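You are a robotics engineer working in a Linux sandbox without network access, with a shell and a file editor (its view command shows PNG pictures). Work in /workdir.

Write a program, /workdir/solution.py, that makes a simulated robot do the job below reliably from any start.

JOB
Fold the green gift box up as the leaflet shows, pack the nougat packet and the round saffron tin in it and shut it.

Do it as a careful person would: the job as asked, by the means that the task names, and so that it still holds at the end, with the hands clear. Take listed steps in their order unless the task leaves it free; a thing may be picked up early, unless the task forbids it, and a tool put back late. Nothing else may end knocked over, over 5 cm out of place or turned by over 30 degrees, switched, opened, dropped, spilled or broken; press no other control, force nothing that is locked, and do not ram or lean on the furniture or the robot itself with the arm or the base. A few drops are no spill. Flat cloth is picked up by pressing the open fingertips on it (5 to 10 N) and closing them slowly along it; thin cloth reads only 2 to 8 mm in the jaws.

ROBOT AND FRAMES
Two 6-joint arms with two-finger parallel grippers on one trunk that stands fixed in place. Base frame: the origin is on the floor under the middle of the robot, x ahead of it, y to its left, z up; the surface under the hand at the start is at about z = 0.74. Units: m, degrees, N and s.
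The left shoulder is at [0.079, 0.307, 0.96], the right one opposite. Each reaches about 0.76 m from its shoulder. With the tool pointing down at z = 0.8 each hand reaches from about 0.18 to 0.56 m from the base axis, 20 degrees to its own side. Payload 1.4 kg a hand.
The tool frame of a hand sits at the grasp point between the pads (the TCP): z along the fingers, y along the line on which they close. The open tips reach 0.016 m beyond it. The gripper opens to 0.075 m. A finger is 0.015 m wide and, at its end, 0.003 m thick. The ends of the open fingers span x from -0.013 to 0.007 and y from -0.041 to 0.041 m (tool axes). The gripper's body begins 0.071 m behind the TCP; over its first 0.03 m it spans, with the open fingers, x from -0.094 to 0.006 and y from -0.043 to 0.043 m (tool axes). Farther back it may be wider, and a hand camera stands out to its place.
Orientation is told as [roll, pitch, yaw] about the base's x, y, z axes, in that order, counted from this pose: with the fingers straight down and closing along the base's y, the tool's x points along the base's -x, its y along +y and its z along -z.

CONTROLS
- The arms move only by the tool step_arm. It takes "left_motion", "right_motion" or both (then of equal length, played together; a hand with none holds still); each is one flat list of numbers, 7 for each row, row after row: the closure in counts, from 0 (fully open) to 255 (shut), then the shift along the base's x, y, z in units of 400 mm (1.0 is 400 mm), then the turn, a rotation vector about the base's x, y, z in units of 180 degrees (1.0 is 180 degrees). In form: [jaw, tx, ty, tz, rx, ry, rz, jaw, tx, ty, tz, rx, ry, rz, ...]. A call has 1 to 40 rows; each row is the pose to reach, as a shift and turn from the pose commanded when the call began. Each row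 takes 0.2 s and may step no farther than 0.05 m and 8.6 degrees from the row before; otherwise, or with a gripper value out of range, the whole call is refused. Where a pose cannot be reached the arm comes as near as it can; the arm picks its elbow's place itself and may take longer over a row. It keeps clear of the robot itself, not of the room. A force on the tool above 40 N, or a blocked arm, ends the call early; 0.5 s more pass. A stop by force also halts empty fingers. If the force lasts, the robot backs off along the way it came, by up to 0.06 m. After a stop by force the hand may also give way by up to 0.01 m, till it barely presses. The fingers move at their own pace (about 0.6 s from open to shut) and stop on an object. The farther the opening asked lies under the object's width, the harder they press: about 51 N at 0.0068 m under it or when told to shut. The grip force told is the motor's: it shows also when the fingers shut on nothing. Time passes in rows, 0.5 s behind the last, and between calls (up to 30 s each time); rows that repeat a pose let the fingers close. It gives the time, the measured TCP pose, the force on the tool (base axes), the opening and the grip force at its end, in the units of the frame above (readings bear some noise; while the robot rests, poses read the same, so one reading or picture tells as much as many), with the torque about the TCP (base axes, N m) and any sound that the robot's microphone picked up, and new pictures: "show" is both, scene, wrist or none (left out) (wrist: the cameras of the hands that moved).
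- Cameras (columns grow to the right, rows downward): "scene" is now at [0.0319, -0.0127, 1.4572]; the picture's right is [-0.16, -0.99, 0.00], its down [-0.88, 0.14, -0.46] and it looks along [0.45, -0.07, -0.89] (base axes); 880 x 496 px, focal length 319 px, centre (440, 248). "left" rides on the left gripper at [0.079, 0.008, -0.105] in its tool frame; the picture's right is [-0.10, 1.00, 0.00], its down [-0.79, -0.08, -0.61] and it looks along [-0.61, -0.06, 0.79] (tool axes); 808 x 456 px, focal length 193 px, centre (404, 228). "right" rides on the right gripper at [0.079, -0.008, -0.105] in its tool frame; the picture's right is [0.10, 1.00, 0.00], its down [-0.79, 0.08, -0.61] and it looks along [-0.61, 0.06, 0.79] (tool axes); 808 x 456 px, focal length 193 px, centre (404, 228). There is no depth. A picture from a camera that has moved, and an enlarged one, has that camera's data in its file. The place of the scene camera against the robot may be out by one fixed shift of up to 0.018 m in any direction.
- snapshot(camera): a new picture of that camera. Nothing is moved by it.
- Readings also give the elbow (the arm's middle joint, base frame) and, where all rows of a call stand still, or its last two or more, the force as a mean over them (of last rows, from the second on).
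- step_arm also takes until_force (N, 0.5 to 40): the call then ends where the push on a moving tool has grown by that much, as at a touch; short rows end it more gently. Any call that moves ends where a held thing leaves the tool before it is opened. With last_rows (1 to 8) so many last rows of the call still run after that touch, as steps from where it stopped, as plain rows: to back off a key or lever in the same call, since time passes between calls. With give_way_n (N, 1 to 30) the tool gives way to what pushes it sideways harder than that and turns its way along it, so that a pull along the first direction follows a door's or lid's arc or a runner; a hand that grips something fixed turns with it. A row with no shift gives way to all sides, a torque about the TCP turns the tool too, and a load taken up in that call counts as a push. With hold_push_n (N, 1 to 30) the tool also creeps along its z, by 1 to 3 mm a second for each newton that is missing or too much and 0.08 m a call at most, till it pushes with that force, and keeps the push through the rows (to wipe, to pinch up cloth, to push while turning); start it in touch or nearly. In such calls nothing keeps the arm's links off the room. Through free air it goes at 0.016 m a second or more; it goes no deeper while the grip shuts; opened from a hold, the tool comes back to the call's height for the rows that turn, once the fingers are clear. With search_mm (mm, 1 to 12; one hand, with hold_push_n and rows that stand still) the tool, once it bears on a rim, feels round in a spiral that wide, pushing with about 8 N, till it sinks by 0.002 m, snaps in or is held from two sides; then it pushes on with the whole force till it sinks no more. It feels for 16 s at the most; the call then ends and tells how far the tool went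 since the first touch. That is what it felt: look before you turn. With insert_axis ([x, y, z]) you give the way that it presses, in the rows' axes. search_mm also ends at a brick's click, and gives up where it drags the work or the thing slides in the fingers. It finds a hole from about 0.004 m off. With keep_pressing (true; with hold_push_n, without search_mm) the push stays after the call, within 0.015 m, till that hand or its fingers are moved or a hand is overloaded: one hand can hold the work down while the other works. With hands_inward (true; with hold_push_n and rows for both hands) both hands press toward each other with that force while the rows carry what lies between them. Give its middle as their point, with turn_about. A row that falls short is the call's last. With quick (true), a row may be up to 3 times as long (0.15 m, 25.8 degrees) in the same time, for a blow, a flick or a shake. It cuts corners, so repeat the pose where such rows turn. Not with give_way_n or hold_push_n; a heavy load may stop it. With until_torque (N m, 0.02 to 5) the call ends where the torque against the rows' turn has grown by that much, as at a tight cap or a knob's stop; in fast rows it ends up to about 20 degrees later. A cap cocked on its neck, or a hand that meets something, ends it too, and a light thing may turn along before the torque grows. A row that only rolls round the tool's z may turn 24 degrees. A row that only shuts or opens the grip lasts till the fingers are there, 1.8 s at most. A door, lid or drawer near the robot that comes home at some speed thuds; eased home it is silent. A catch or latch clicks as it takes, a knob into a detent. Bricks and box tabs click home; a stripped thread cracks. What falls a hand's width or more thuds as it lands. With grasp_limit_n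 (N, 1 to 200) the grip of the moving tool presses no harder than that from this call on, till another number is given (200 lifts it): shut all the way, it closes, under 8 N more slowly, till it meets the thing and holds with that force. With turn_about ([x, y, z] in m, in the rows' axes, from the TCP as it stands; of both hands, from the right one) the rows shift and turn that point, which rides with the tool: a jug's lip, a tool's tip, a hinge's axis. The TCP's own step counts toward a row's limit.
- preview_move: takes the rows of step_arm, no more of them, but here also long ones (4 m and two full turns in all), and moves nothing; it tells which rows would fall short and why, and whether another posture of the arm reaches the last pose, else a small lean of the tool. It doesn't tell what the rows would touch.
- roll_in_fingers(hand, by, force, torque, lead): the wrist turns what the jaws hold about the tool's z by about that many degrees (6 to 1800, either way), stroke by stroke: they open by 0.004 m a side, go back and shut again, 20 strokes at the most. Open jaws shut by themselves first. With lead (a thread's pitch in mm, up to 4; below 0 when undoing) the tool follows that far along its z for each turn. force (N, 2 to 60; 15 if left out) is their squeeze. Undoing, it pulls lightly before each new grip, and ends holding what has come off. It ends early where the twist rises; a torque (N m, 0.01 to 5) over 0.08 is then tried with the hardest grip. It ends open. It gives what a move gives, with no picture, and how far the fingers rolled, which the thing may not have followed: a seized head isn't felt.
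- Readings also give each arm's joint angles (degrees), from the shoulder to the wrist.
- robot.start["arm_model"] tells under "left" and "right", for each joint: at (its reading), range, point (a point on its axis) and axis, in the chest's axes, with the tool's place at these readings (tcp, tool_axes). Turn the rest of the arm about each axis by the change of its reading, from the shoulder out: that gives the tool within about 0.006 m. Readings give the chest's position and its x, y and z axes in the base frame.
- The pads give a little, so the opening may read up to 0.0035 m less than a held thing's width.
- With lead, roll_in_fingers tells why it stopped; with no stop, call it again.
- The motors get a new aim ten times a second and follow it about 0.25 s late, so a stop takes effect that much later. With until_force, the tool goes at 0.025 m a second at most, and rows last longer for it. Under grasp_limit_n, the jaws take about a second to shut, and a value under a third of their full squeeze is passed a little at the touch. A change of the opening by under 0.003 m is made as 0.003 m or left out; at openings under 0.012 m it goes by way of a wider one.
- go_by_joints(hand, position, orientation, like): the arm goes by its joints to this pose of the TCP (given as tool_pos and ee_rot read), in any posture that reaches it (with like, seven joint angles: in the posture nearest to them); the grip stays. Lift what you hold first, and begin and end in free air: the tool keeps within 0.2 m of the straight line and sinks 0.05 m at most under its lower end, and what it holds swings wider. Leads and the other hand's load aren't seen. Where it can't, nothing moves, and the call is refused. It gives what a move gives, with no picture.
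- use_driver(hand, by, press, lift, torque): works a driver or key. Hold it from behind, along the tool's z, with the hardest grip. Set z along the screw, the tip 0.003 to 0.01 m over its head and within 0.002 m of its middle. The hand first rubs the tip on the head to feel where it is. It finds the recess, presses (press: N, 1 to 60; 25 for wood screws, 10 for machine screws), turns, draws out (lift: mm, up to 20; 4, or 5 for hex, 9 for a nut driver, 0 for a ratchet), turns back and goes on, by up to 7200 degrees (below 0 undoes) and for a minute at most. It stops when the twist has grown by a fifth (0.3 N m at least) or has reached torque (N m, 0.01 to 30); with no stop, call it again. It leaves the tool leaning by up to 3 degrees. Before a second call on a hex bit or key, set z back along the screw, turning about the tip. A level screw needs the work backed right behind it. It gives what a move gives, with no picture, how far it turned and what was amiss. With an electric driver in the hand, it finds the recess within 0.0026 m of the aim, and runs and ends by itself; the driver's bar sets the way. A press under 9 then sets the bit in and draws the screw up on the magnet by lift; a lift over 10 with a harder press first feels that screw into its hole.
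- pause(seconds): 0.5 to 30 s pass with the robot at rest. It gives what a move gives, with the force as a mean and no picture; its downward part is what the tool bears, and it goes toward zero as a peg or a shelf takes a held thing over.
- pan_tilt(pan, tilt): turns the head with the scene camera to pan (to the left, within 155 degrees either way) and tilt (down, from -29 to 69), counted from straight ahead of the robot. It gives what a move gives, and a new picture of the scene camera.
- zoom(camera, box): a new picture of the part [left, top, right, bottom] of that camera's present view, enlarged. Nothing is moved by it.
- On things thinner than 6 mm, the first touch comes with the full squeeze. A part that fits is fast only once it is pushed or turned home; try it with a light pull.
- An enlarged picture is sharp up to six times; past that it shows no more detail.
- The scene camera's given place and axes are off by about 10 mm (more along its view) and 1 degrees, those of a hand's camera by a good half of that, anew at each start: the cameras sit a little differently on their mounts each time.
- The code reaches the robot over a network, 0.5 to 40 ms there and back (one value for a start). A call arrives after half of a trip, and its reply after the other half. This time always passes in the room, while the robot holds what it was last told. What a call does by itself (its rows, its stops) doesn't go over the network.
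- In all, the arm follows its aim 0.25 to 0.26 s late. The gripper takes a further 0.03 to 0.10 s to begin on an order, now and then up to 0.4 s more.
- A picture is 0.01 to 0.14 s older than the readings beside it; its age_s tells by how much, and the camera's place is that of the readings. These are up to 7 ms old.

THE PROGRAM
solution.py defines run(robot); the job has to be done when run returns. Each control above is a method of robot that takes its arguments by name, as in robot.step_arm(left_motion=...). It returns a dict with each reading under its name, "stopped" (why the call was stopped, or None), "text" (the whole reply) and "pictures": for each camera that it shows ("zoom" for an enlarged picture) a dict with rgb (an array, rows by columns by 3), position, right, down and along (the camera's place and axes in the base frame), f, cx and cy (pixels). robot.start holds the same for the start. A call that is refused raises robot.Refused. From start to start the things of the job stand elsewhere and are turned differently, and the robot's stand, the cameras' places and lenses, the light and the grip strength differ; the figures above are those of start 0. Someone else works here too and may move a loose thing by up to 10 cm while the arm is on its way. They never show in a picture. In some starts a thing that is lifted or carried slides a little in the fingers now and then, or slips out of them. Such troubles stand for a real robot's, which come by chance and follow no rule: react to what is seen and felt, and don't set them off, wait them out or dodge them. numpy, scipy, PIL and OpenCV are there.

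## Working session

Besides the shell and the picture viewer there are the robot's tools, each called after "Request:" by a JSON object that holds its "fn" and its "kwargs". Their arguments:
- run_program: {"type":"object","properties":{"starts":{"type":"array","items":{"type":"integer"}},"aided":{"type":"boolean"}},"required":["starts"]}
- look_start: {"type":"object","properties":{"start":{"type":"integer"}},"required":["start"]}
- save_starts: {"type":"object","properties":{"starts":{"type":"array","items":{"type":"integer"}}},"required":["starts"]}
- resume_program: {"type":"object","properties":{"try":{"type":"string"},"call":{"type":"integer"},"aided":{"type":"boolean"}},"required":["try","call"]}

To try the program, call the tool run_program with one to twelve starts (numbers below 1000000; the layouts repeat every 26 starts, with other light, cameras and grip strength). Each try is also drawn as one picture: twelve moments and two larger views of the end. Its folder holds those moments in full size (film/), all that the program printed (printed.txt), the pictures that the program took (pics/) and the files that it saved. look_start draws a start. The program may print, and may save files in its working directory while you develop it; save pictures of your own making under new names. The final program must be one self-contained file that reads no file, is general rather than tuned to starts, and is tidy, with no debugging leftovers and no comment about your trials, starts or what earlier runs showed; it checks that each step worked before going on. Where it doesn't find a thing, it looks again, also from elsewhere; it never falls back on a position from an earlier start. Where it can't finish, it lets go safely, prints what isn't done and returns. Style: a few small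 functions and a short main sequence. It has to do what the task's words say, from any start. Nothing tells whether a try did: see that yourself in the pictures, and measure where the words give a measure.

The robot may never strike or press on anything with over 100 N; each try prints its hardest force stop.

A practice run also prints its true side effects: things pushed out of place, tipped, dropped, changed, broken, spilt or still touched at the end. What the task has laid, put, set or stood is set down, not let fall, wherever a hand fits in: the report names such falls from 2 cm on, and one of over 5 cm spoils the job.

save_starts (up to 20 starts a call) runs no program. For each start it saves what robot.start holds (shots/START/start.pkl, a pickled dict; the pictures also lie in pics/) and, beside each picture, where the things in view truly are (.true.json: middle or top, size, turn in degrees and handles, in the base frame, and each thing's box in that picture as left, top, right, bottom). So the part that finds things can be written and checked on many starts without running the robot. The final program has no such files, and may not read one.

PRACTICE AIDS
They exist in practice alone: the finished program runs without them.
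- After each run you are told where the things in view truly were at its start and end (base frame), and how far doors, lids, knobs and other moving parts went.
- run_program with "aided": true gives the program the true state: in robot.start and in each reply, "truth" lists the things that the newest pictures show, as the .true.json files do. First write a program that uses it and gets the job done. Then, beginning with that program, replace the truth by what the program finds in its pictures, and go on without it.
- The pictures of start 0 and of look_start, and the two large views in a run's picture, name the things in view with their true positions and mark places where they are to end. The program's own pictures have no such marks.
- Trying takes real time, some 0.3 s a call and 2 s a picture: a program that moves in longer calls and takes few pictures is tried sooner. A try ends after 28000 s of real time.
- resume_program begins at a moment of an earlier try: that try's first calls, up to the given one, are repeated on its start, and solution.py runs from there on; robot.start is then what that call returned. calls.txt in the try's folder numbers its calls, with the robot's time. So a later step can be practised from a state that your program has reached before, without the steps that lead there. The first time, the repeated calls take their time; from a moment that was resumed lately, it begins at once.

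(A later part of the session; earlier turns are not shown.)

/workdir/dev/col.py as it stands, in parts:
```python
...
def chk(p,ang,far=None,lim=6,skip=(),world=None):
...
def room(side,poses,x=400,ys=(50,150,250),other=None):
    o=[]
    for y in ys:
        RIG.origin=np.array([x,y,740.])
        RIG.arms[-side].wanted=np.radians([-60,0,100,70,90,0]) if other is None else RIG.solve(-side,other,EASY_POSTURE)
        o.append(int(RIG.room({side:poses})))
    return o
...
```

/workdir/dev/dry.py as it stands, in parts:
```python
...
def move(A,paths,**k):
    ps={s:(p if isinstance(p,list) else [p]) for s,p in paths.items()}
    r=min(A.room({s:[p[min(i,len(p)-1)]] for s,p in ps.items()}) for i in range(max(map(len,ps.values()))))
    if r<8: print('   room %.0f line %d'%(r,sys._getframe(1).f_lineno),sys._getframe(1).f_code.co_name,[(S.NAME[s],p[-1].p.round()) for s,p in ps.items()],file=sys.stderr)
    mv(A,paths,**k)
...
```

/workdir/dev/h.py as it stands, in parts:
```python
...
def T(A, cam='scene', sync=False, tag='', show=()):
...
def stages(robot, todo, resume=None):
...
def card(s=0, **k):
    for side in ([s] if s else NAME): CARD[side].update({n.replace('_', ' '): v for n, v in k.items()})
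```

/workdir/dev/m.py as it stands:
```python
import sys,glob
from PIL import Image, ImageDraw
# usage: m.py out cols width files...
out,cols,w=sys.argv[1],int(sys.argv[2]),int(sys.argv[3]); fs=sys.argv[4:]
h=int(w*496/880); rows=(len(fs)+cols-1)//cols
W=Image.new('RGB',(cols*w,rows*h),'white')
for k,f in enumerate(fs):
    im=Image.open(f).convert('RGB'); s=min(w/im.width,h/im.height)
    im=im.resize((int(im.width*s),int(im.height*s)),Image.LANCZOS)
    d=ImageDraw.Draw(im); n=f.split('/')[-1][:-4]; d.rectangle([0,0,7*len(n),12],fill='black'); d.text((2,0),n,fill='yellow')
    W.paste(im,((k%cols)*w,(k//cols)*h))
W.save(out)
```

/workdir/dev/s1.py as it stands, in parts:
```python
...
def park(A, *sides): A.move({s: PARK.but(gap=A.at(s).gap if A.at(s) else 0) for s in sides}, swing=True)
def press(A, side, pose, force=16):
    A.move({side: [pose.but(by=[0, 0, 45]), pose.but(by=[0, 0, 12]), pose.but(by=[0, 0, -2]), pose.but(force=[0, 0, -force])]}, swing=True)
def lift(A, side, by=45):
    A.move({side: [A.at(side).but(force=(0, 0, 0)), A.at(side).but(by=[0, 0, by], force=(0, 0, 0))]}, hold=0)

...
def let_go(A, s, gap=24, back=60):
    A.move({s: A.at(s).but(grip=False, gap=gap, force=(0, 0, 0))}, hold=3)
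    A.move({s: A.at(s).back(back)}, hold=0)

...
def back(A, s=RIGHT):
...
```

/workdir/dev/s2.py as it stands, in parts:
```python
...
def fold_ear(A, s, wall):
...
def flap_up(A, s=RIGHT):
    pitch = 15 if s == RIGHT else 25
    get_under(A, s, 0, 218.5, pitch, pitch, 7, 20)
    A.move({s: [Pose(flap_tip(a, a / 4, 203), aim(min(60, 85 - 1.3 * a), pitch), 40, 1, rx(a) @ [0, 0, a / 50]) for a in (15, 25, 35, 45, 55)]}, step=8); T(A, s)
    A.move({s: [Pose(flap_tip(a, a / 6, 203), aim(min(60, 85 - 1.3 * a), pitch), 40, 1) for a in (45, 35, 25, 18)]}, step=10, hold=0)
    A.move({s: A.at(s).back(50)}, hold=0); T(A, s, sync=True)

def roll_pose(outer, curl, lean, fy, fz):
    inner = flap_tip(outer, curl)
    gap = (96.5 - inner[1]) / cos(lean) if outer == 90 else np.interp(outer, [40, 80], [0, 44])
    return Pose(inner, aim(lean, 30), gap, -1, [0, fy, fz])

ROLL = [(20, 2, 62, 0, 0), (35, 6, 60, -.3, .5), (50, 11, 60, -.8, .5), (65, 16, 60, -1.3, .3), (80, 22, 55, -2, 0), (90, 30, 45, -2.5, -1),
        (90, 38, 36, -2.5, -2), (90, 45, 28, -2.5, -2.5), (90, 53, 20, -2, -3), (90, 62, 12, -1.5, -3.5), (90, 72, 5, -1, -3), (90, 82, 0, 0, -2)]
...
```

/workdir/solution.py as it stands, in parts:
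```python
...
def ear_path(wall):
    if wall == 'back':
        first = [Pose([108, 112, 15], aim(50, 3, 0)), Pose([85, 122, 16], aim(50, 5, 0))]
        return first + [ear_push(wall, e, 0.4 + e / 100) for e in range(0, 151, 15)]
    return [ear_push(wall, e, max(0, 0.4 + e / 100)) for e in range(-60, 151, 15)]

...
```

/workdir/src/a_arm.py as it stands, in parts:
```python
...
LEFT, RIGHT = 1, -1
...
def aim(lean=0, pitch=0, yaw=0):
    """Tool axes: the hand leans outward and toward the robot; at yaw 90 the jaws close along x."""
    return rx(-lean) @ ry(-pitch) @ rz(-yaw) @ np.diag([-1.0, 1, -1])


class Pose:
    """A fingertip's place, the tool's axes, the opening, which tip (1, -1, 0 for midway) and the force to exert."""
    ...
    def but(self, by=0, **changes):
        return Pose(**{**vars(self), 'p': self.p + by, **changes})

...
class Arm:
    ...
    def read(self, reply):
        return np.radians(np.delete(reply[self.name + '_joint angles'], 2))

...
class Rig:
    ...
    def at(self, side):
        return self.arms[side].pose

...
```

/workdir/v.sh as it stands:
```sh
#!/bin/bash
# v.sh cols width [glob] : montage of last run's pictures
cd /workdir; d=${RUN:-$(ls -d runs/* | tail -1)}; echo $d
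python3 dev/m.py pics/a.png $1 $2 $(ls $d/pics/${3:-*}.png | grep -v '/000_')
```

View /workdir/pics/a.png

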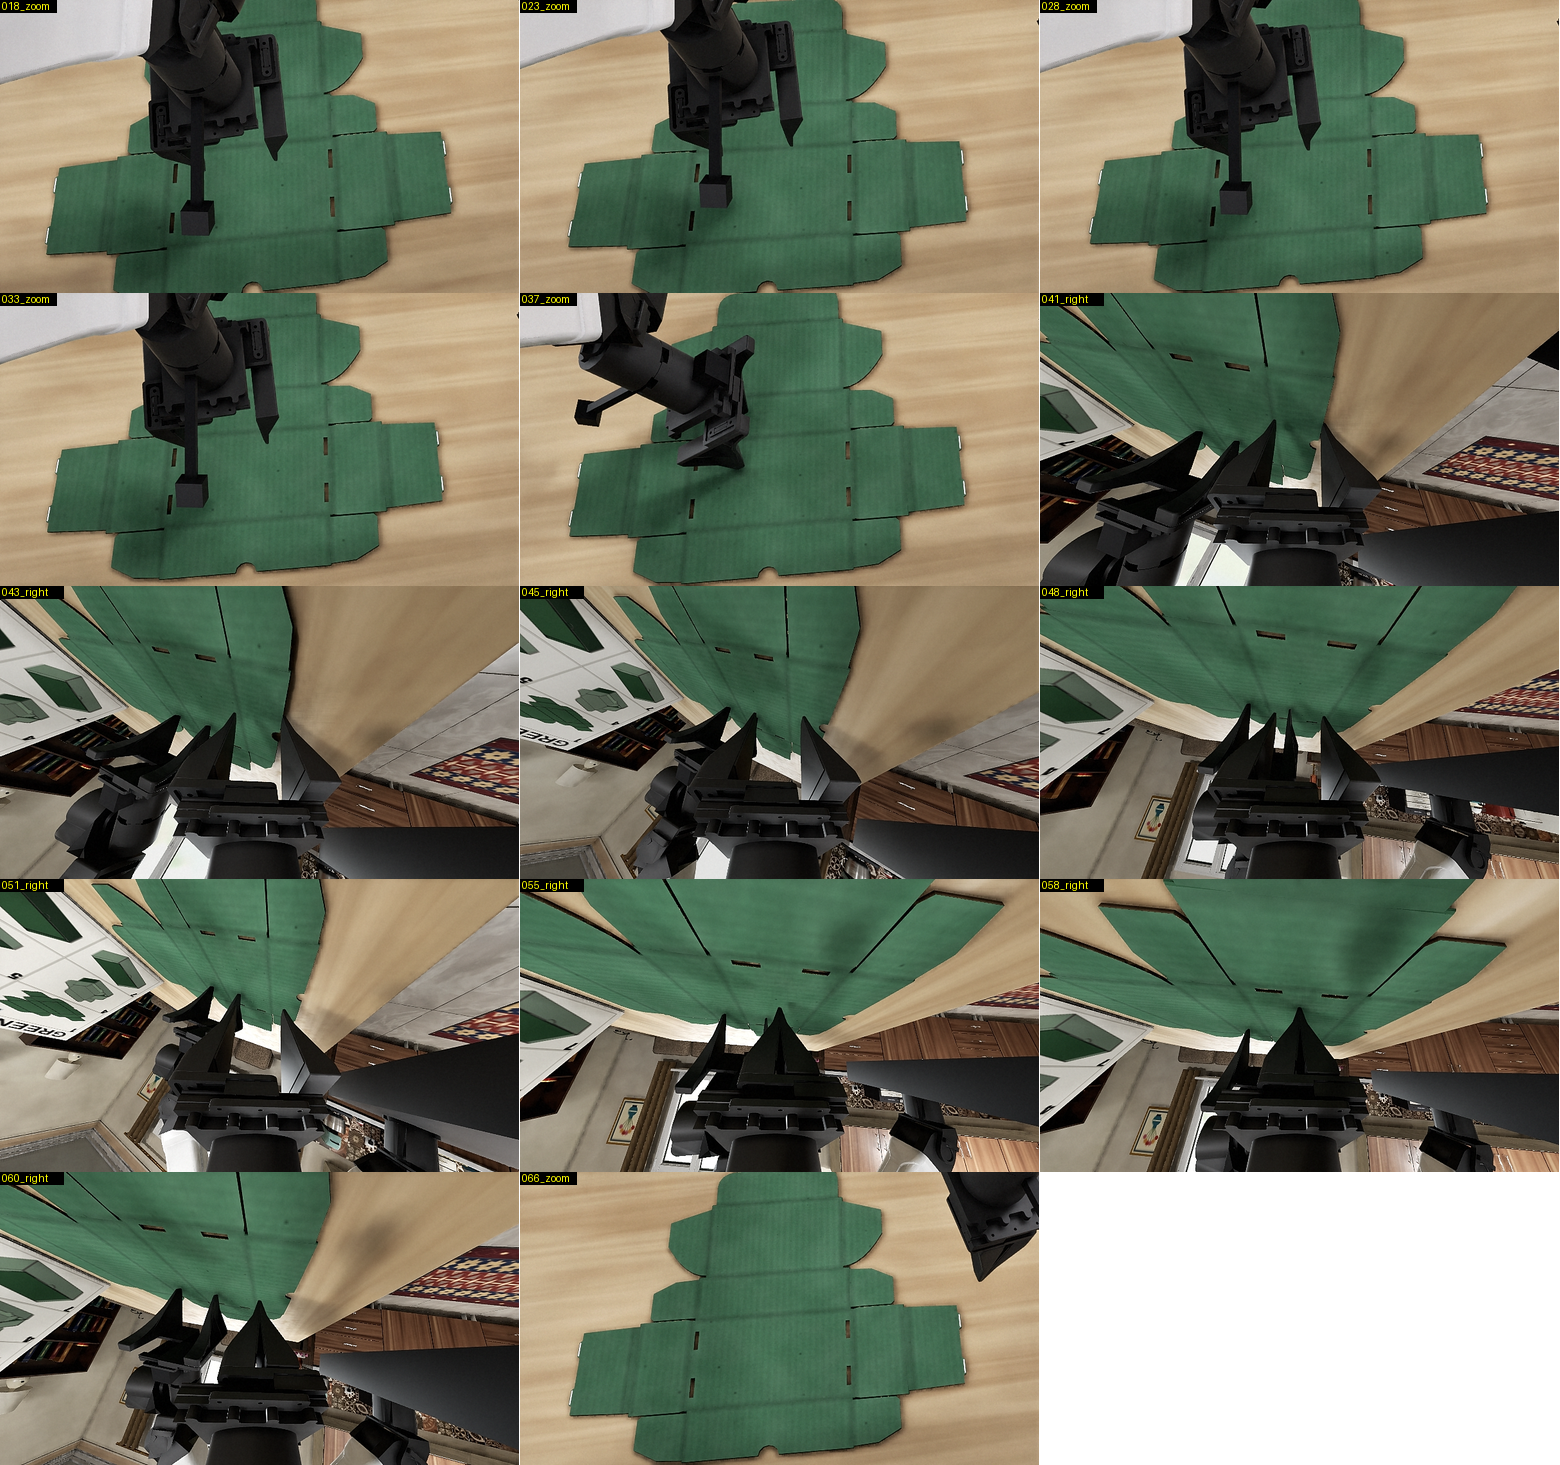

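```bash
cd /workdir && for r in 061 062 063 064; do echo "== $r"; cat runs/${r}_start0/printed.txt | cut -c1-220; done; ls runs/063_start0/pics | grep png | tr '\n' ' '
```

```text
== 061
T124  BW=86 FW=85 L=-18 LBE=-29 LFE=-37 RFE=-37 box [0. 0. 1.] 0.0 tilt 0 | l[-9.  2. -2.] w0 r[-1.  0. -1.] w0
T127  BW=86 FW=85 LBE=-29 LFE=-37 RBE=-32 RFE=-37 box [0. 0. 1.] 0.0 tilt 0 | l[-8.  3. -2.] w0 r[ 12.  20. -22.] w0
T129  BW=86 FW=76 L=-18 LBE=-29 LFE=-37 RFE=-36 box [0. 0. 2.] 0.0 tilt 1 | l[-9.  3. -1.] w0 r[16.  6.  4.] w0
T131  BW=86 FW=81 LBE=-29 LFE=-37 RBE=-32 RFE=-36 box [-1.  0.  1.] 0.0 tilt 0 | l[-8.  4. -2.] w0 r[ 13.  19. -23.] w0
T133  BW=86 FW=77 L=-18 LBE=-29 LFE=-37 RFE=-36 box [-1.  0.  2.] 0.0 tilt 1 | l[-8.  3. -1.] w0 r[16.  6.  4.] w0
T136  BW=86 FW=81 L=-18 LBE=-29 LFE=-37 RFE=-36 box [-1.  0.  1.] 0.0 tilt 0 | l[-1.  0. -0.] w0 r[ 2.  1. -1.] w0
== again ends at call 136
T140  BW=85 FW=80 L=-18 LBE=-29 LFE=-35 RFE=-35 RLW=-4 box [-2.  2.  1.] 5.0 tilt 0 | l[ 0. -4.  1.] w60 r[ 2.  1. -0.] w0
T144  BW=85 FW=80 L=-18 LBE=-29 LFE=-35 RFE=-35 RLW=-4 box [ 7. -3.  1.] 5.0 tilt 0 | l[-2. -3. -0.] w60 r[ 1.  2. -1.] w0
T148  BW=85 FW=80 L=-18 LBE=-29 LFE=-35 RFE=-35 RLW=-4 box [-4.  0.  1.] 5.0 tilt 0 | l[-1. -3.  0.] w60 r[ 1.  2. -1.] w0
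T150  BW=85 FW=80 L=-18 LBE=-29 LFE=-35 RFE=-35 RLW=-4 box [0. 0. 1.] 0.0 tilt 0 | l[-7.  2.  0.] w60 r[ 1.  2. -1.] w0
T152  BW=79 FW=80 LBE=-29 LFE=-35 RBE=-30 RLW=-3 box [1. 0. 1.] 0.0 tilt 0 | l[-8.  2.  0.] w60 r[-1.  1. -2.] w0
T154  BW=85 FW=80 LBE=-29 LFE=-35 RBE=5 RLW=-3 box [1. 0. 1.] 0.0 tilt 0 | l[-8.  2.  0.] w60 r[-4.  2. -3.] w0
T156  BW=86 FW=80 LBE=-29 LFE=-35 RBE=75 RFE=-35 RLW=-3 box [1. 0. 1.] 0.0 tilt 0 | l[-9.  2.  0.] w60 r[-4. -1. -2.] w0
T158  BW=79 FW=80 LBE=-29 LFE=-35 RBE=124 RFE=-35 RLW=-3 box [1. 0. 1.] 0.0 tilt 0 | l[-9.  2.  0.] w60 r[ 3. -2.  3.] w0
T160  BW=78 FW=80 L=-21 LBE=-29 LFE=-35 RBE=160 RLW=-3 box [1. 0. 1.] 0.0 tilt 0 | l[-9.  2.  0.] w60 r[ 6. -4.  6.] w0
T163  BW=78 FW=80 LBE=-29 LFE=-35 RBE=82 RFE=-35 box [1. 0. 1.] 0.0 tilt 0 | l[-9.  2.  0.] w60 r[2. 0. 0.] w0
T165  BW=78 FW=80 LBE=-29 LFE=-35 RBE=82 RFE=-35 box [0. 0. 1.] 0.0 tilt 0 | l[-8.  2. -0.] w60 r[-2.  0. -4.] w0
T167  BW=78 FW=82 LBE=-29 LFE=-35 RBE=82 box [-1.  0.  1.] 0.0 tilt 0 | l[-8.  2. -0.] w60 r[-3.  6. -4.] w0
T169  BW=78 FW=86 LBE=-29 LFE=-35 RBE=82 RFE=80 box [-1.  0.  1.] 0.0 tilt 0 | l[-9.  2. -0.] w60 r[-0. -1. -0.] w0
T171  BW=78 FW=80 LBE=-29 LFE=-35 RBE=82 RFE=118 box [-1.  0.  1.] 0.0 tilt 0 | l[-9.  2. -0.] w60 r[ 5. -8.  6.] w0
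T173  BW=78 FW=80 LBE=-29 LFE=-35 RBE=82 RFE=151 box [-1.  0.  1.] 0.0 tilt 0 | l[-9.  2. -0.] w60 r[-3. -5.  1.] w0
T176  BW=78 FW=80 LBE=-29 LFE=-35 RBE=82 RFE=78 box [-1.  0.  1.] 0.0 tilt 0 | l[-9.  2. -0.] w60 r[ 1. -0. -1.] w0
== ears_r ends at call 176
== 062
T180 up BW=78 FW=80 LBE=-29 LFE=-35 RBE=82 RFE=78 RIW=5 ROW=4 RWT=6 box [1. 1. 1.] 0.0 tilt 0 | l[-8.  2.  0.] w60 r[-2. -5. -1.] w71
T182  BW=78 FW=80 LBE=-29 LFE=-35 RBE=82 RFE=78 RIW=4 ROW=7 RWT=4 box [0. 2. 1.] 1.0 tilt 0 | l[-9.  3. -0.] w60 r[-1.  0. -1.] w40
T184  BW=78 FW=80 LBE=-29 LFE=-35 RBE=82 RFE=83 RIW=6 RLW=-3 ROW=64 RWT=7 box [0. 0. 1.] 0.0 tilt 0 | l[-9.  3. -0.] w60 r[ 4. -4.  1.] w40
T187  BW=78 FW=80 L=-21 LBE=-29 LFE=-35 RFE=78 ROW=29 box [0. 0. 1.] 0.0 tilt 0 | l[-9.  3.  0.] w60 r[ 0.  1. -1.] w40
== flap_up ends at call 187
T189  BW=78 FW=80 LBE=-29 LFE=-35 RBE=82 RFE=78 ROW=29 box [0. 0. 1.] 0.0 tilt 0 | l[-9.  3.  0.] w60 r[ 1.  0. -1.] w0
T191  BW=78 FW=80 LBE=-29 LFE=-35 RFE=86 RIW=4 RLW=-3 ROW=77 RWT=5 box [0. 0. 1.] 0.0 tilt 0 | l[-9.  2.  0.] w60 r[ 0. -2.  2.] w27
T193  BW=78 FW=80 L=-21 LBE=-29 LFE=-35 RFE=106 RIW=13 RLW=-3 ROW=93 RWT=37 box [0. 0. 1.] 0.0 tilt 0 | l[-9.  2. -0.] w60 r[ 1. -5.  7.] w55
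T195  BW=79 FW=80 L=-21 LBE=-29 LFE=-35 RFE=108 RIW=13 RLW=-3 ROW=93 RWT=63 box [0. 0. 1.] 0.0 tilt 0 | l[-9.  2. -0.] w60 r[ 2. -6.  7.] w52
T197  BW=78 FW=80 L=-21 LBE=-29 LFE=-35 RFE=103 RIW=51 RLW=-3 ROW=92 RWT=64 box [0. 0. 1.] 0.0 tilt 0 | l[-9.  2. -0.] w60 r[ 3. -6.  6.] w43
  !198 ['stopped in row 5 (right hand): the held thing left the tool; the commanded pose is now the measured one']
FAILED a move ended early: stopped in row 5 (right hand): the held thing left the tool; the commanded pose is now the measured one [('roll', 545)]
== 063
T189  BW=78 FW=80 LBE=-29 LFE=-35 RBE=82 RFE=78 ROW=29 box [0. 0. 1.] 0.0 tilt 0 | l[-9.  3.  0.] w60 r[ 1.  0. -1.] w0
T191  BW=78 FW=80 LBE=-29 LFE=-35 RBE=86 RFE=86 RIW=4 RLW=-3 ROW=77 RWT=5 box [0. 0. 1.] 0.0 tilt 0 | l[-9.  2. -0.] w60 r[-0. -3.  2.] w27
T193  BW=78 FW=80 LBE=-29 LFE=-35 RBE=104 RFE=108 RIW=14 RLW=-3 ROW=93 RWT=35 box [0. 0. 1.] 0.0 tilt 0 | l[-9.  2. -0.] w60 r[ 3. -4.  9.] w55
T195  BW=79 FW=80 LBE=-29 LFE=-35 RBE=104 RFE=108 RIW=13 RLW=-3 ROW=93 RWT=62 box [0. 0. 1.] 0.0 tilt 0 | l[-9.  2. -0.] w60 r[ 4. -6.  8.] w52
T197  BW=79 FW=80 LBE=-29 LFE=-35 RBE=101 RFE=104 RIW=49 RLW=-3 ROW=92 RWT=64 box [0. 0. 1.] 0.0 tilt 0 | l[-9.  2. -0.] w60 r[ 4. -6.  6.] w43
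  !198 ['stopped in row 5 (right hand): the held thing left the tool; the commanded pose is now the measured one']
T200  BW=79 FW=80 LBE=-29 LFE=-35 RBE=92 RFE=92 RIW=100 RLW=-3 ROW=90 RWT=56 box [0. 0. 1.] 0.0 tilt 0 | l[-7.  1.  1.] w60 r[ 5. -4.  9.] w23
T202  BW=80 FW=80 LBE=-29 LFE=-35 RBE=90 RFE=90 RIW=121 RLW=-3 ROW=90 RWT=56 box [1. 1. 1.] 0.0 tilt 0 | l[-8.  1.  1.] w60 r[ 8. -1. 10.] w10
T204  BW=81 FW=81 LBE=-29 LFE=-35 RBE=90 RFE=90 RIW=122 RLW=-3 ROW=90 RWT=57 box [1. 1. 1.] 0.0 tilt 0 | l[-8.  1.  1.] w60 r[ 6. -1.  8.] w8
T207  BW=84 FW=85 LBE=-28 LFE=-36 RBE=84 RFE=85 RIW=69 ROW=61 RWT=34 box [ -9. -15.   1.] -4.0 tilt 0 | l[-8.  0.  2.] w60 r[ 1.  2. -2.] w35
T208  BW=84 FW=85 LBE=-28 LFE=-36 RBE=84 RFE=85 RIW=69 ROW=61 RWT=34 box [ -9. -15.   1.] -4.0 tilt 0 | l[-8. -0.  2.] w60 r[ 1.  2. -2.] w35
== roll ends at call 208
== 064
T44  BW=97 L=19 RBE=21 RLW=-10 box [0. 0. 2.] 0.0 tilt 0 | l[-10.   6.  -3.] w0 r[ 1. -1.  3.] w2
T48  BW=128 L=19 RLW=-17 box [-8. -2.  2.] 2.0 tilt 0 | l[-2. -0. -1.] w0 r[-6.  2.  1.] w2
T50  BW=148 L=-20 LBE=-27 RBE=-28 RLW=-13 box [-6.  0.  1.] 3.0 tilt 0 | l[-2.  1.  0.] w0 r[-4. -0.  5.] w2
T55  BW=162 L=-19 LBE=-77 RBE=-77 RLW=-3 box [-6.  0.  1.] 3.0 tilt 0 | l[-5.  1. -7.] w0 r[ 1. -2. -0.] w60
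T57  BW=97 L=-18 LBE=-41 RBE=-41 RLW=-3 box [-9. -2.  1.] 2.0 tilt 0 | l[-4.  0. -2.] w0 r[ 1. -2. -0.] w60
T59  L=-18 LBE=-41 RBE=-41 RLW=-3 box [-9. -1.  1.] 3.0 tilt 0 | l[-1.  1. -4.] w0 r[ 2. -2. -0.] w60
T61  LBE=-41 RBE=-41 RLW=-3 box [-9. -1.  1.] 3.0 tilt 0 | l[-2. -1.  0.] w0 r[-1.  1.  0.] w60
== back ends at call 61
T65  BW=88 L=-18 LBE=-41 RBE=-41 RLW=-3 box [-18.   0.   1.] 2.0 tilt 0 | l[ 3. -1. -0.] w70 r[-0.  1.  2.] w60
T69  BW=88 L=-18 LBE=-41 RBE=-41 RLW=-3 box [-9. -1.  1.] 2.0 tilt 0 | l[ 1. -1.  1.] w70 r[-1.  1.  2.] w60
T73  BW=88 L=-18 LBE=-41 RBE=-41 RLW=-3 box [-2. -2.  1.] 2.0 tilt 0 | l[ 1. -0.  0.] w70 r[-0.  0.  3.] w60
T76  BW=88 L=-18 LBE=-41 RBE=-41 box [0. 0. 1.] 0.0 tilt 0 | l[-6.  1. -1.] w70 r[0. 0. 4.] w60
T80 up BW=88 LBE=-41 RFE=18 box [0. 0. 1.] 0.0 tilt 0 | l[-6.  1. -1.] w70 r[ 0. -5. -2.] w71
T82  BW=88 LBE=-41 RFE=7 box [0. 1. 1.] 0.0 tilt 0 | l[-6.  1. -1.] w70 r[-4.  0.  0.] w40
T90 up BW=88 LBE=-41 RFE=30 box [0. 0. 1.] 0.0 tilt 0 | l[-6.  2. -1.] w70 r[ 3. -9.  1.] w70
T92  BW=88 LBE=-41 RFE=20 box [0. 0. 1.] 0.0 tilt 0 | l[-7.  2. -1.] w70 r[-5.  2. -3.] w40
T95  BW=88 LBE=-41 RFE=46 box [0. 0. 1.] 0.0 tilt 0 | l[-7.  2. -1.] w70 r[ 2. -1. -0.] w2
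T97  BW=88 FW=47 LBE=-41 RBE=-41 RFE=46 box [0. 0. 1.] 0.0 tilt 0 | l[-7.  2. -1.] w70 r[-1.  3. -5.] w2
== frontear ends at call 97
T100  BW=88 FW=44 RBE=-41 RFE=44 RLW=-3 box [-1.  4.  4.] 2.0 tilt 3 | l[-2.  1. -2.] w40 r[0. 0. 1.] w2
T105  BW=89 FW=105 LBE=-32 RBE=-40 RFE=24 RLW=-3 ROW=-5 RWT=2 box [22. -6.  5.] -1.0 tilt 2 | l[15. -6. -3.] w2 r[-1.  0. -2.] w41
T110  LBE=-32 RBE=-40 RFE=24 RLW=-3 box [-6.  2.  1.] 0.0 tilt 0 | l[-2. -2. -1.] w40 r[1. 1. 0.] w41
== front ends at call 110
T112  BW=88 FW=53 L=-18 LBE=-32 RBE=-40 RLW=-3 box [ 2. -1.  1.] 0.0 tilt 0 | l[-7.  2. -2.] w0 r[1. 2. 0.] w41
T114  BW=88 FW=48 LBE=-32 RFE=-6 box [0. 0. 1.] 0.0 tilt 0 | l[-7.  2. -2.] w0 r[ 4.  2. -0.] w0
T116  BW=88 FW=48 LBE=-32 RFE=4 box [0. 0. 1.] 0.0 tilt 0 | l[-7.  2. -2.] w0 r[ 1. -1. -2.] w0
  !118 ['stops so far: 1, the hardest at 49 N', 'stopped in row 34 (right hand): the force on the tool passed its limit at 49 N (the readings are from after the stop); the commanded pose is now the measured 
FAILED a move ended early: stopped in row 34 (right hand): the force on the tool passed its limit at 49 N (the readings are from after the stop); the commanded pose is now the measured one [('crease', 508), ('move', 237)
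231_right.png 234_right.png 236_right.png 238_right.png 240_right.png 242_right.png 245_right.png 247_right.png 249_right.png 252_right.png 253_zoom.png 
```

```bash
cd /workdir && python3 - <<'E'
import json,glob
seen={}
for f in glob.glob('shots/0/pics/*.true.json')+glob.glob('shots/0/*.true.json'):
    d=json.load(open(f))
    L=d if isinstance(d,list) else d.get('things',d)
    for t in L:
        seen[t['name']]=t
for n,t in seen.items(): print(n,{k:v for k,v in t.items() if k not in('name','box')})
E
cat dev/dry.py; cat dev/col.py
```

```text
green gift box {'centre': [0.345, 0.05, 0.741], 'size': [0.186, 0.113, 0.003], 'yaw': -90.0, 'tilt': 0, 'foot_top_z': [0.74, 0.743]}
nougat packet {'centre': [0.385, -0.315, 0.756], 'size': [0.09, 0.052, 0.017], 'yaw': -75.0, 'tilt': 0, 'foot_top_z': [0.748, 0.765]}
green gift box inside {'top': [0.349, 0.05, 0.743], 'size': [0.142, 0.086], 'yaw': -90.0}
round saffron tin {'centre': [0.296, -0.338, 0.756], 'size': [0.052, 0.051, 0.017], 'yaw': -75.0, 'tilt': 0, 'foot_top_z': [0.748, 0.765]}
sweets board {'centre': [0.339, -0.327, 0.744], 'size': [0.13, 0.19, 0.008], 'yaw': -75.0, 'tilt': 0, 'foot_top_z': [0.74, 0.748]}
green gift box left inner wall {'centre': [0.345, 0.238, 0.741], 'handles': [[0.345, 0.259, 0.741]], 'moves': 'turns', 'axis': [1.0, 0.0, 0.0], 'pivot': [0.345, 0.209, 0.741], 'now': 0.0, 'shut_open': [90.0, 0.0]}
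green gift box left wall top {'centre': [0.345, 0.206, 0.741], 'moves': 'turns', 'axis': [1.0, 0.0, 0.0], 'pivot': [0.345, 0.202, 0.741], 'now': 0.0, 'shut_open': [90.0, 0.0]}
green gift box right inner wall {'centre': [0.345, -0.138, 0.741], 'handles': [[0.345, -0.16, 0.741]], 'moves': 'turns', 'axis': [-1.0, 0.0, 0.0], 'pivot': [0.345, -0.109, 0.741], 'now': 0.0, 'shut_open': [90.0, 0.0]}
green gift box left outer wall {'centre': [0.345, 0.173, 0.741], 'moves': 'turns', 'axis': [1.0, 0.0, 0.0], 'pivot': [0.345, 0.143, 0.741], 'now': -0.0, 'shut_open': [90.0, 0.0]}
green gift box right wall top {'centre': [0.345, -0.106, 0.741], 'moves': 'turns', 'axis': [-1.0, 0.0, 0.0], 'pivot': [0.345, -0.102, 0.741], 'now': 0.0, 'shut_open': [90.0, 0.0]}
green gift box left front ear {'centre': [0.26, 0.165, 0.741], 'handles': [[0.264, 0.184, 0.741]], 'moves': 'turns', 'axis': [1.0, 0.0, 0.0], 'pivot': [0.258, 0.14, 0.741], 'now': -0.0, 'shut_open': [90.0, 0.0]}
green gift box right outer wall {'centre': [0.345, -0.073, 0.741], 'moves': 'turns', 'axis': [-1.0, 0.0, 0.0], 'pivot': [0.345, -0.043, 0.741], 'now': -0.0, 'shut_open': [90.0, 0.0]}
green gift box left back ear {'centre': [0.43, 0.165, 0.741], 'handles': [[0.426, 0.184, 0.741]], 'moves': 'turns', 'axis': [1.0, 0.0, 0.0], 'pivot': [0.432, 0.14, 0.741], 'now': 0.0, 'shut_open': [90.0, 0.0]}
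green gift box right back ear {'centre': [0.43, -0.065, 0.741], 'handles': [[0.426, -0.085, 0.741]], 'moves': 'turns', 'axis': [-1.0, 0.0, 0.0], 'pivot': [0.432, -0.04, 0.741], 'now': 0.0, 'shut_open': [90.0, 0.0]}
green gift box right front ear {'centre': [0.26, -0.065, 0.741], 'handles': [[0.264, -0.085, 0.741]], 'moves': 'turns', 'axis': [-1.0, 0.0, 0.0], 'pivot': [0.258, -0.04, 0.741], 'now': -0.0, 'shut_open': [90.0, 0.0]}
green gift box right lid wing {'centre': [0.516, -0.054, 0.741], 'handles': [[0.528, -0.074, 0.741]], 'moves': 'turns', 'axis': [-1.0, 0.0, 0.0], 'pivot': [0.514, -0.032, 0.741], 'now': 0.0, 'shut_open': [90.0, 0.0]}
import sys; sys.path.insert(0,'/workdir')
import pickle, solution as S, numpy as np, io,contextlib,os
class Fake:
    def __init__(s,b): s.start=pickle.load(open('/workdir/shots/0/start.pkl','rb')); s.BOX=b
    def __getattr__(s,n): return lambda **k: dict(s.start, pictures={'zoom':0}, text='clock', stopped=None, truth=[], left_grip_width=0.002, right_grip_width=0.002)
os.chdir('/tmp'); S.DRY=True
mv=S.Rig.move
def move(A,paths,**k):
    ps={s:(p if isinstance(p,list) else [p]) for s,p in paths.items()}
    r=min(A.room({s:[p[min(i,len(p)-1)]] for s,p in ps.items()}) for i in range(max(map(len,ps.values()))))
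    if r<8: print('   room %.0f line %d'%(r,sys._getframe(1).f_lineno),sys._getframe(1).f_code.co_name,[(S.NAME[s],p[-1].p.round()) for s,p in ps.items()],file=sys.stderr)
    mv(A,paths,**k)
S.Rig.move=move
sys.path.insert(0,'/workdir/dev'); import col
pl=S.Rig.plan
def plan(A,paths,step,swing):
    out=pl(A,paths,step,swing)
    if swing and CHK:
        for s,rows in out.items():
            hits={}
            for q,p in rows:
                if p is not paths[s][0]: break
                for h in col.chk(A.pose_of(s,q,p),S.CARD[s],S.CARD[-s],lim=8).split(':')[:-1]:
                    hits[h.lstrip('-0123456789 ')]=(A.pose_of(s,q,p).p.round().astype(int).tolist(),A.pose_of(s,q,p).axes[:,2].round(2).tolist())
            if hits: f=sys._getframe(3); print('   swing',S.NAME[s],hits,'from',A.at(s) and A.at(s).p.round(),'line',f.f_lineno,f.f_code.co_name,f.f_back.f_code.co_name,f.f_back.f_lineno,file=sys.stderr)
    return out
CHK=os.environ.get('CHK','1')=='1'; S.Rig.plan=plan
for b in ([[345,50,740.]] if len(sys.argv)<2 else [[390,y,740.] for y in map(float,sys.argv[1:])]):
    print(b,file=sys.stderr); [c.clear() for c in S.CARD.values()]
    try:
        with contextlib.redirect_stdout(io.StringIO()): S.run(Fake(b))
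        print('ok',file=sys.stderr)
    except S.Failed as e:
        import traceback; print('FAIL',e,[(f.name,f.lineno) for f in traceback.extract_tb(e.__traceback__)][3:-3],file=sys.stderr)
"""offline clearance of a hand (left-hand notation) to the card"""
import sys; sys.path.insert(0,'/workdir')
import numpy as np, cv2, pickle
import solution as S
from solution import *
def box(x,y,z,d=7):
    g=np.stack(np.meshgrid(*[np.linspace(a,b,int((b-a)/d)+2) for a,b in (x,y,z)]),-1).reshape(-1,3)
    return g[(np.isin(g[:,0],x))|np.isin(g[:,1],y)|np.isin(g[:,2],z)]
th=np.radians(np.arange(0,360,15))
BODY=np.vstack([box((-94,6),(-47,47),(-101,-71)), np.vstack([np.c_[-44+33*np.cos(th),33*np.sin(th),np.full(len(th),z)] for z in range(-190,-100,8)])])
c=box((-22,22),(-22,22),(-22,5)); CAM=np.vstack([c@ry(-37.6).T+[79,0,-105], box((0,70),(-12,12),(-140,-125))])
def parts(p):
    tcp=p.p-p.axes@p.offset(); F=FINGER[::1]
    out={}
    for n,s in (('f+',1),('f-',-1)):
        f=F[F[:,1]*s>0]; fi=f.copy(); fi[:,1]=s*np.interp(-f[:,2],[0,25,68],[0,0,4])
        out[n]=np.vstack([f,fi])+[1.5,s*p.gap/2,16]
    out['body']=BODY; out['cam']=CAM
    return {k:tcp+v@p.axes.T for k,v in out.items()}
def poly_d(pts,poly):
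    a=np.array(poly,float); b=np.roll(a,-1,0); d=b-a; L=(d*d).sum(1)+1e-9
    t=np.clip(((pts[:,None]-a)*d).sum(2)/L,0,1); dist=np.linalg.norm(pts[:,None]-a-t[...,None]*d,axis=2).min(1)
    y=pts[:,1,None]; cross=((a[:,1]>y)!=(b[:,1]>y))&(pts[:,0,None]<a[:,0]+(y-a[:,1])*d[:,0]/np.where(d[:,1]==0,1,d[:,1]))
    return np.where(cross.sum(1)%2,0,dist)
def chk(p,ang,far=None,lim=6,skip=(),world=None):
    P=parts(p); res={}
    for k,v in P.items():
        z=(v if world is None else v@world[0].T+world[1])[:,2].min()
        if z<lim: res['table/'+k]=z
        for sgn,an in ((1,ang),(-1,far or ang)):
            for n in PANELS:
                if n in skip and k[0]=='f': continue
                r,s=placed(n,an); q=(v*[1,sgn,1]-s)@r; q=q[np.abs(q[:,2]-1.5)<lim+2]
                if len(q):
                    d=np.hypot(poly_d(q[:,:2],PANELS[n][3]),q[:,2]-1.5).min()-1.5
                    key=('~' if sgn<0 and n not in('floor','front','back','lid','tuck') else '')+n+'/'+k
                    if d<lim: res[key]=min(d,res.get(key,99))
    return ' '.join('%s:%.0f'%kv for kv in res.items())
class F_: start=pickle.load(open('/workdir/shots/0/start.pkl','rb'))
RIG=Rig(F_)
def room(side,poses,x=400,ys=(50,150,250),other=None):
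    o=[]
    for y in ys:
        RIG.origin=np.array([x,y,740.])
        RIG.arms[-side].wanted=np.radians([-60,0,100,70,90,0]) if other is None else RIG.solve(-side,other,EASY_POSTURE)
        o.append(int(RIG.room({side:poses})))
    return o
def clear(p,ang,far=None,skip=(),cap=25,near=16):
    """least clearance of the hand, leaving out skipped panels for the fingers and the table near the tips"""
    P=parts(p); best=cap
    for k,v in P.items():
        if k[0]=='f': v=v[::3]
        w=v[np.linalg.norm(v-p.p,axis=1)>near] if k[0]=='f' else v
        best=min(best,w[:,2].min())
        for sgn,an in ((1,ang),(-1,far or ang)):
            for n in PANELS:
                if n in skip and k[0]=='f' and sgn>0: continue
                r,s=placed(n,an); q=(w*[1,sgn,1]-s)@r; q=q[np.abs(q[:,2]-1.5)<best+1.5]
                if len(q): best=min(best,np.hypot(poly_d(q[:,:2],PANELS[n][3]),q[:,2]-1.5).min()-1.5)
    return best
```

```bash
cd /workdir && RUN=runs/063_start0 ./v.sh 3 620 '2[345]*'
```

```text
runs/063_start0
```

View /workdir/pics/a.png

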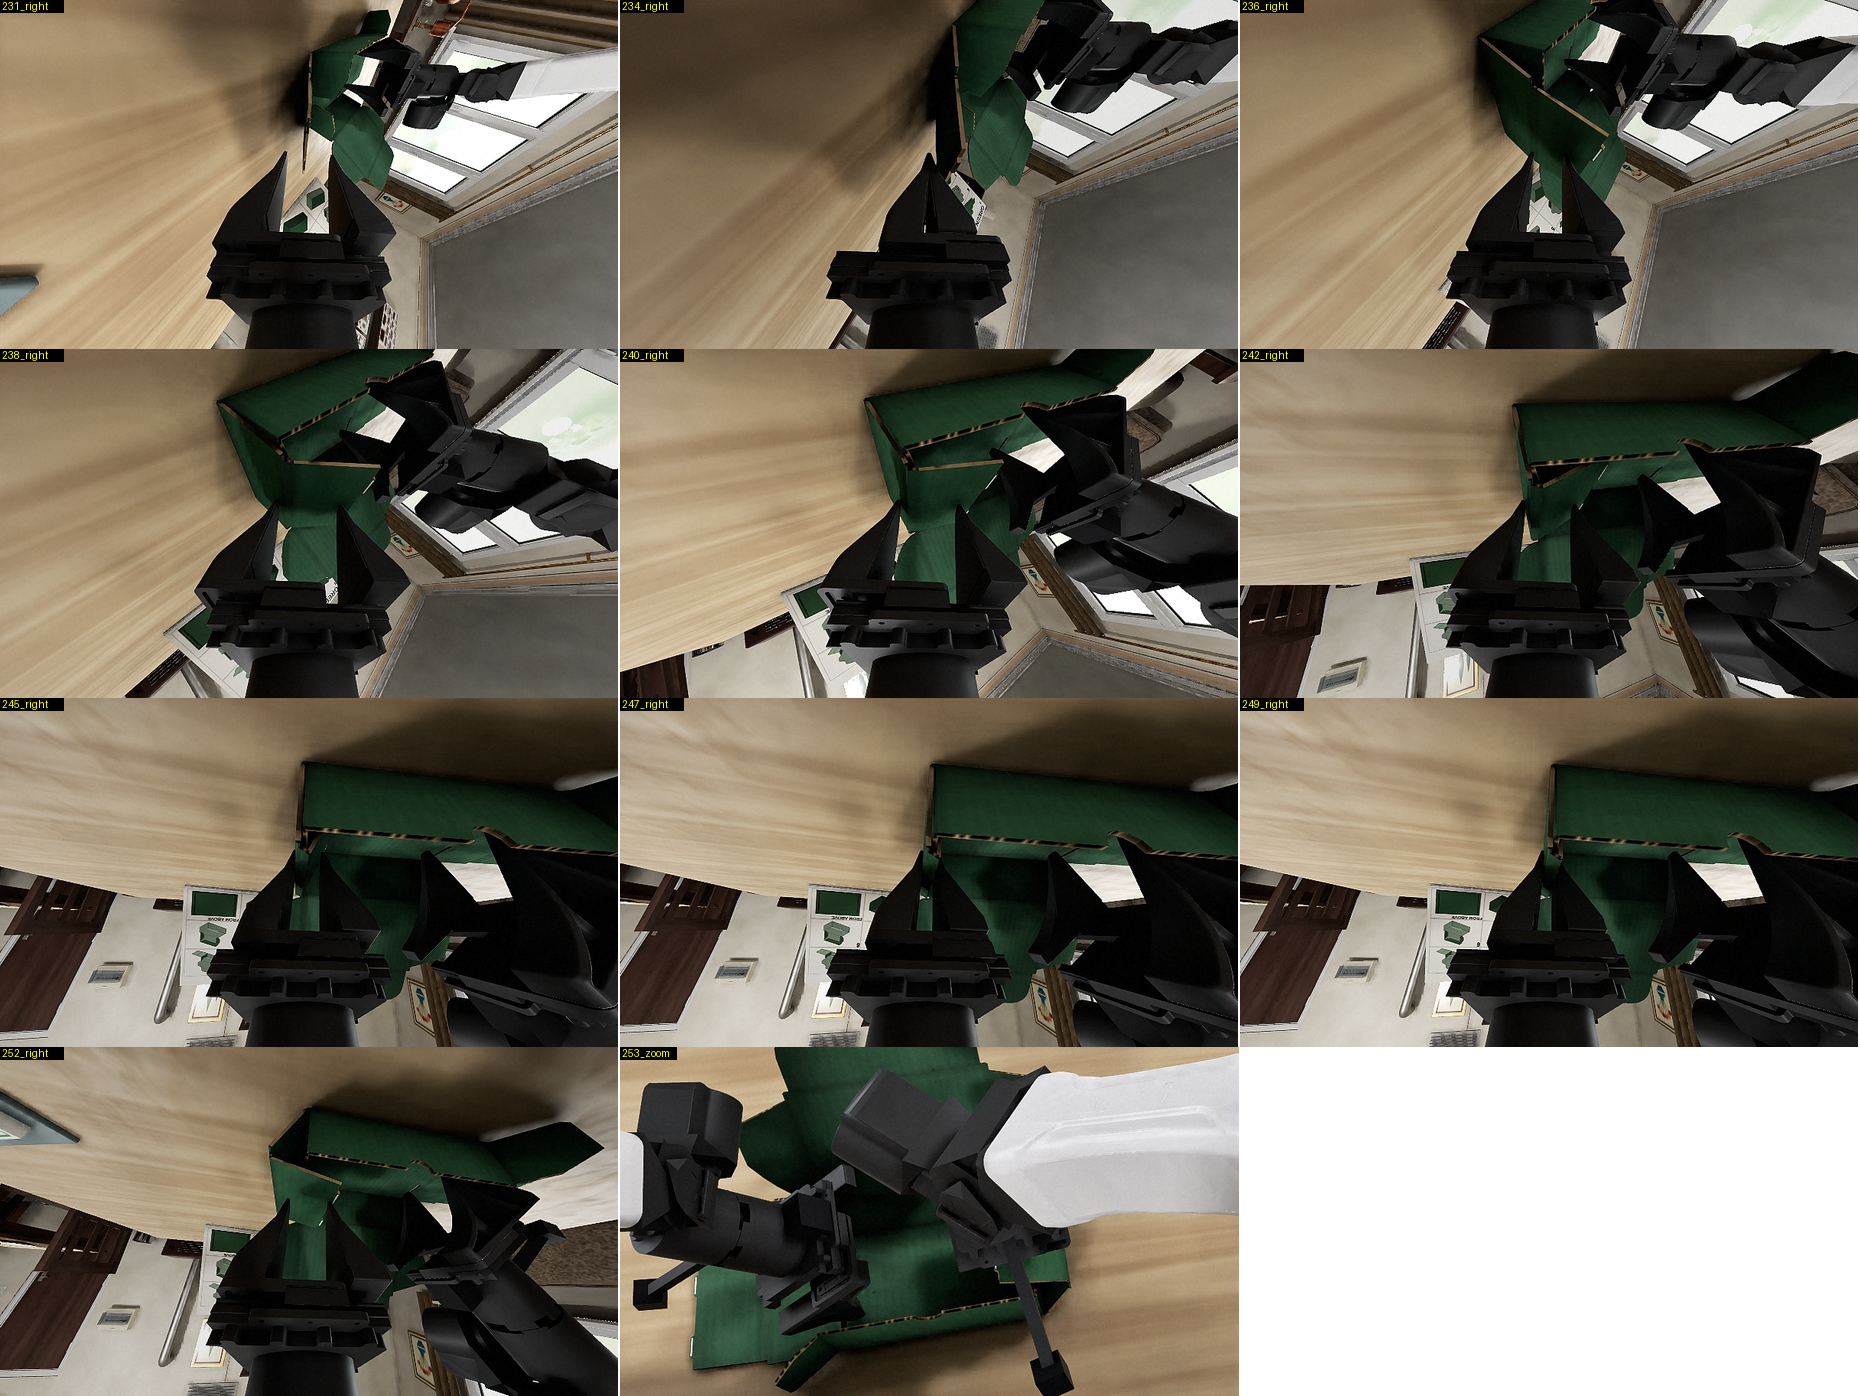

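```bash
cd /workdir && cat > dev/x1.py <<'E'
HOLD2 = Pose([0, 35, 3], aim(30, 3, 90), 60)
def ears_l(A, s=LEFT):
    card(front=80, back=78, lid=-18); card(RIGHT, front_ear=80, back_ear=80, outer=29); card(LEFT, front_ear=-35, back_ear=-30)
    lift(A, s, 70); park(A, LEFT, RIGHT)
    press(A, -s, HOLD2, 16); T(A, sync=True)
    fold_ear(A, s, 'back'); fold_ear(A, s, 'front')

def capture(A, s=LEFT):
    take = Pose([0, 94, 20], aim(0, 22), 36)
    A.move({s: [take.back(70), take]}, swing=True); T(A, s)
    A.move({s: take.but(by=[0, -3, 0], gap=3, grip=True)}, hold=6, grasp_limit_n=6); T(A, s)
    A.move({s: [A.at(s).but(force=[0, 0, -4]), A.at(s).but(p=[0, 90.5, 4], force=[0, 0, -12])]}, step=4, hold=3); T(A, s)
    A.move({s: A.at(s).but(force=[0, 0, -14])}, hold=3, grasp_limit_n=200); T(A, s)
    lift(A, -s, 70); park(A, -s); T(A, sync=True)

def roll2(A, s=RIGHT):
    path = [roll_pose(*k) for k in ROLL]
    A.move({s: path[0].back(50)}, swing=True); A.move({s: path[0]}); T(A, s)
    for part in (path[1:4], path[4:6], path[6:8], path[8:10], path[10:]):
        A.move({s: part}, step=7); T(A, s)
    A.move({s: Pose([-6, 90, 24], aim(0, 30), 8, 0, [0, 0, -1], grip=True)}, hold=5, grasp_limit_n=8); T(A, s)

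def click(A, s=RIGHT):
    A.move({s: A.at(s).but(by=[0, 0, -15], force=[0, 0, -14])}, step=4, hold=3); T(A, s)
    let_go(A, s, 35, 70); T(A, s); T(A, sync=True)

def run(robot):
    stages(robot, [ears_l, capture, roll2, click], ('062_start0', 'flap_up'))
E
./b.sh src/a_arm.py src/b_card.py dev/h.py dev/s1.py dev/s2.py dev/x1.py && python3 dev/dry.py
```

```text
[345, 50, 740.0]
   room -14 line 538 fold_ear [('left', array([-35.,  59.,  27.]))]
   room 5 line 539 fold_ear [('left', array([-22., 111.,  25.]))]
   swing right {'inner/f+': ([18, 213, 65], [0.41, -0.63, -0.66]), 'inner/f-': ([16, 214, 62], [0.42, -0.64, -0.64])} from [-30. 230. 190.] line 593 roll2 stages 380
   room 8 line 441 let_go [('right', array([-41.,  90.,  70.]))]
ok
```

```bash
cd /workdir && cat > /tmp/t.py <<'E'
import sys; sys.path.insert(0,'/workdir/dev')
from col import *
import solution as S
for h in (Pose([0,35,3],aim(30,3,90),60),Pose([10,45,3],aim(35,0,90),50),Pose([5,45,3],aim(40,-5,90),60),Pose([5,40,3],aim(42,0,90),60)):
    print([room(LEFT,[p],385,(130,),h)[0] for p in S.ear_path('front')], room(RIGHT,[h],385,(130,)), chk(h,dict(front=80,back=78,lid=-18,**{'front ear':80,'back ear':80,'outer':29})))
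print([room(LEFT,[p],385,(130,))[0] for p in S.ear_path('front')])
E
python3 /tmp/t.py
```

```text
[15, 29, 43, 50, 56, 64, 73, 77, 79, 75, 65, 52, 34, 11, -6] [166] table/f+:2 floor/f+:-1 table/f-:-1 floor/f-:-1 front/f-:3 inner/cam:-1
[39, 53, 51, 50, 56, 64, 73, 77, 79, 83, 85, 72, 52, 28, 12] [176] table/f+:-0 floor/f+:-1 back/f+:4 back ear/f+:1 table/f-:-0 floor/f-:-1 front ear/f-:4 inner/cam:-1
[49, 61, 51, 50, 56, 64, 73, 77, 79, 83, 94, 83, 63, 38, 23] [166] table/f+:-3 floor/f+:-1 back/f+:-1 lid/f+:4 back ear/f+:1 table/f-:1 floor/f-:-1 front ear/f-:-1 inner/cam:-1
[42, 57, 51, 50, 56, 64, 73, 77, 79, 83, 94, 80, 61, 36, 19] [164] table/f+:-1 floor/f+:-1 back/f+:2 back ear/f+:-0 table/f-:-1 floor/f-:-1 front ear/f-:1 back ear/body:6 inner/cam:-1
[61, 61, 51, 50, 56, 64, 73, 77, 79, 83, 94, 102, 113, 122, 147]
```

```bash
cd /workdir && python3 - <<'E'
s=open('dev/x1.py').read()
s=s.replace("card(RIGHT, front_ear=80, back_ear=80, outer=29)","card(RIGHT, front_ear=80, back_ear=80)")
s=s.replace("press(A, -s, HOLD2, 16)","press(A, -s, Pose([8,42,3],aim(38,0,90),54), 16)")
s=s.replace("def capture(","def flap_r(A, s=RIGHT):\n    lift(A, s, 70); park(A, LEFT, RIGHT); press(A, -s, HOLD2, 16); T(A, sync=True); flap_up(A, s); card(s, outer=29); lift(A, -s, 70); park(A, s)\n\ndef capture(")
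s=s.replace("    lift(A, -s, 70); park(A, -s); T(A, sync=True)\n\ndef roll2","    T(A, sync=True)\n\ndef roll2")
s=s.replace("[ears_l, capture, roll2, click], ('062_start0', 'flap_up')","[ears_l, flap_r, capture, roll2, click], ('061_start0', 'ears_r')")
s=s.replace("A.move({s: path[0].back(50)}, swing=True); A.move({s: path[0]})","A.move({s: path[0].back(50).but(by=[0, 20, 50])}, swing=True, hold=0); A.move({s: [path[0].back(50), path[0]]})")
open('dev/x1.py','w').write(s)
E
./b.sh src/a_arm.py src/b_card.py dev/h.py dev/s1.py dev/s2.py dev/x1.py && python3 dev/dry.py
```

```text
[345, 50, 740.0]
   room 6 line 441 let_go [('right', array([-41.,  90.,  70.]))]
ok
```

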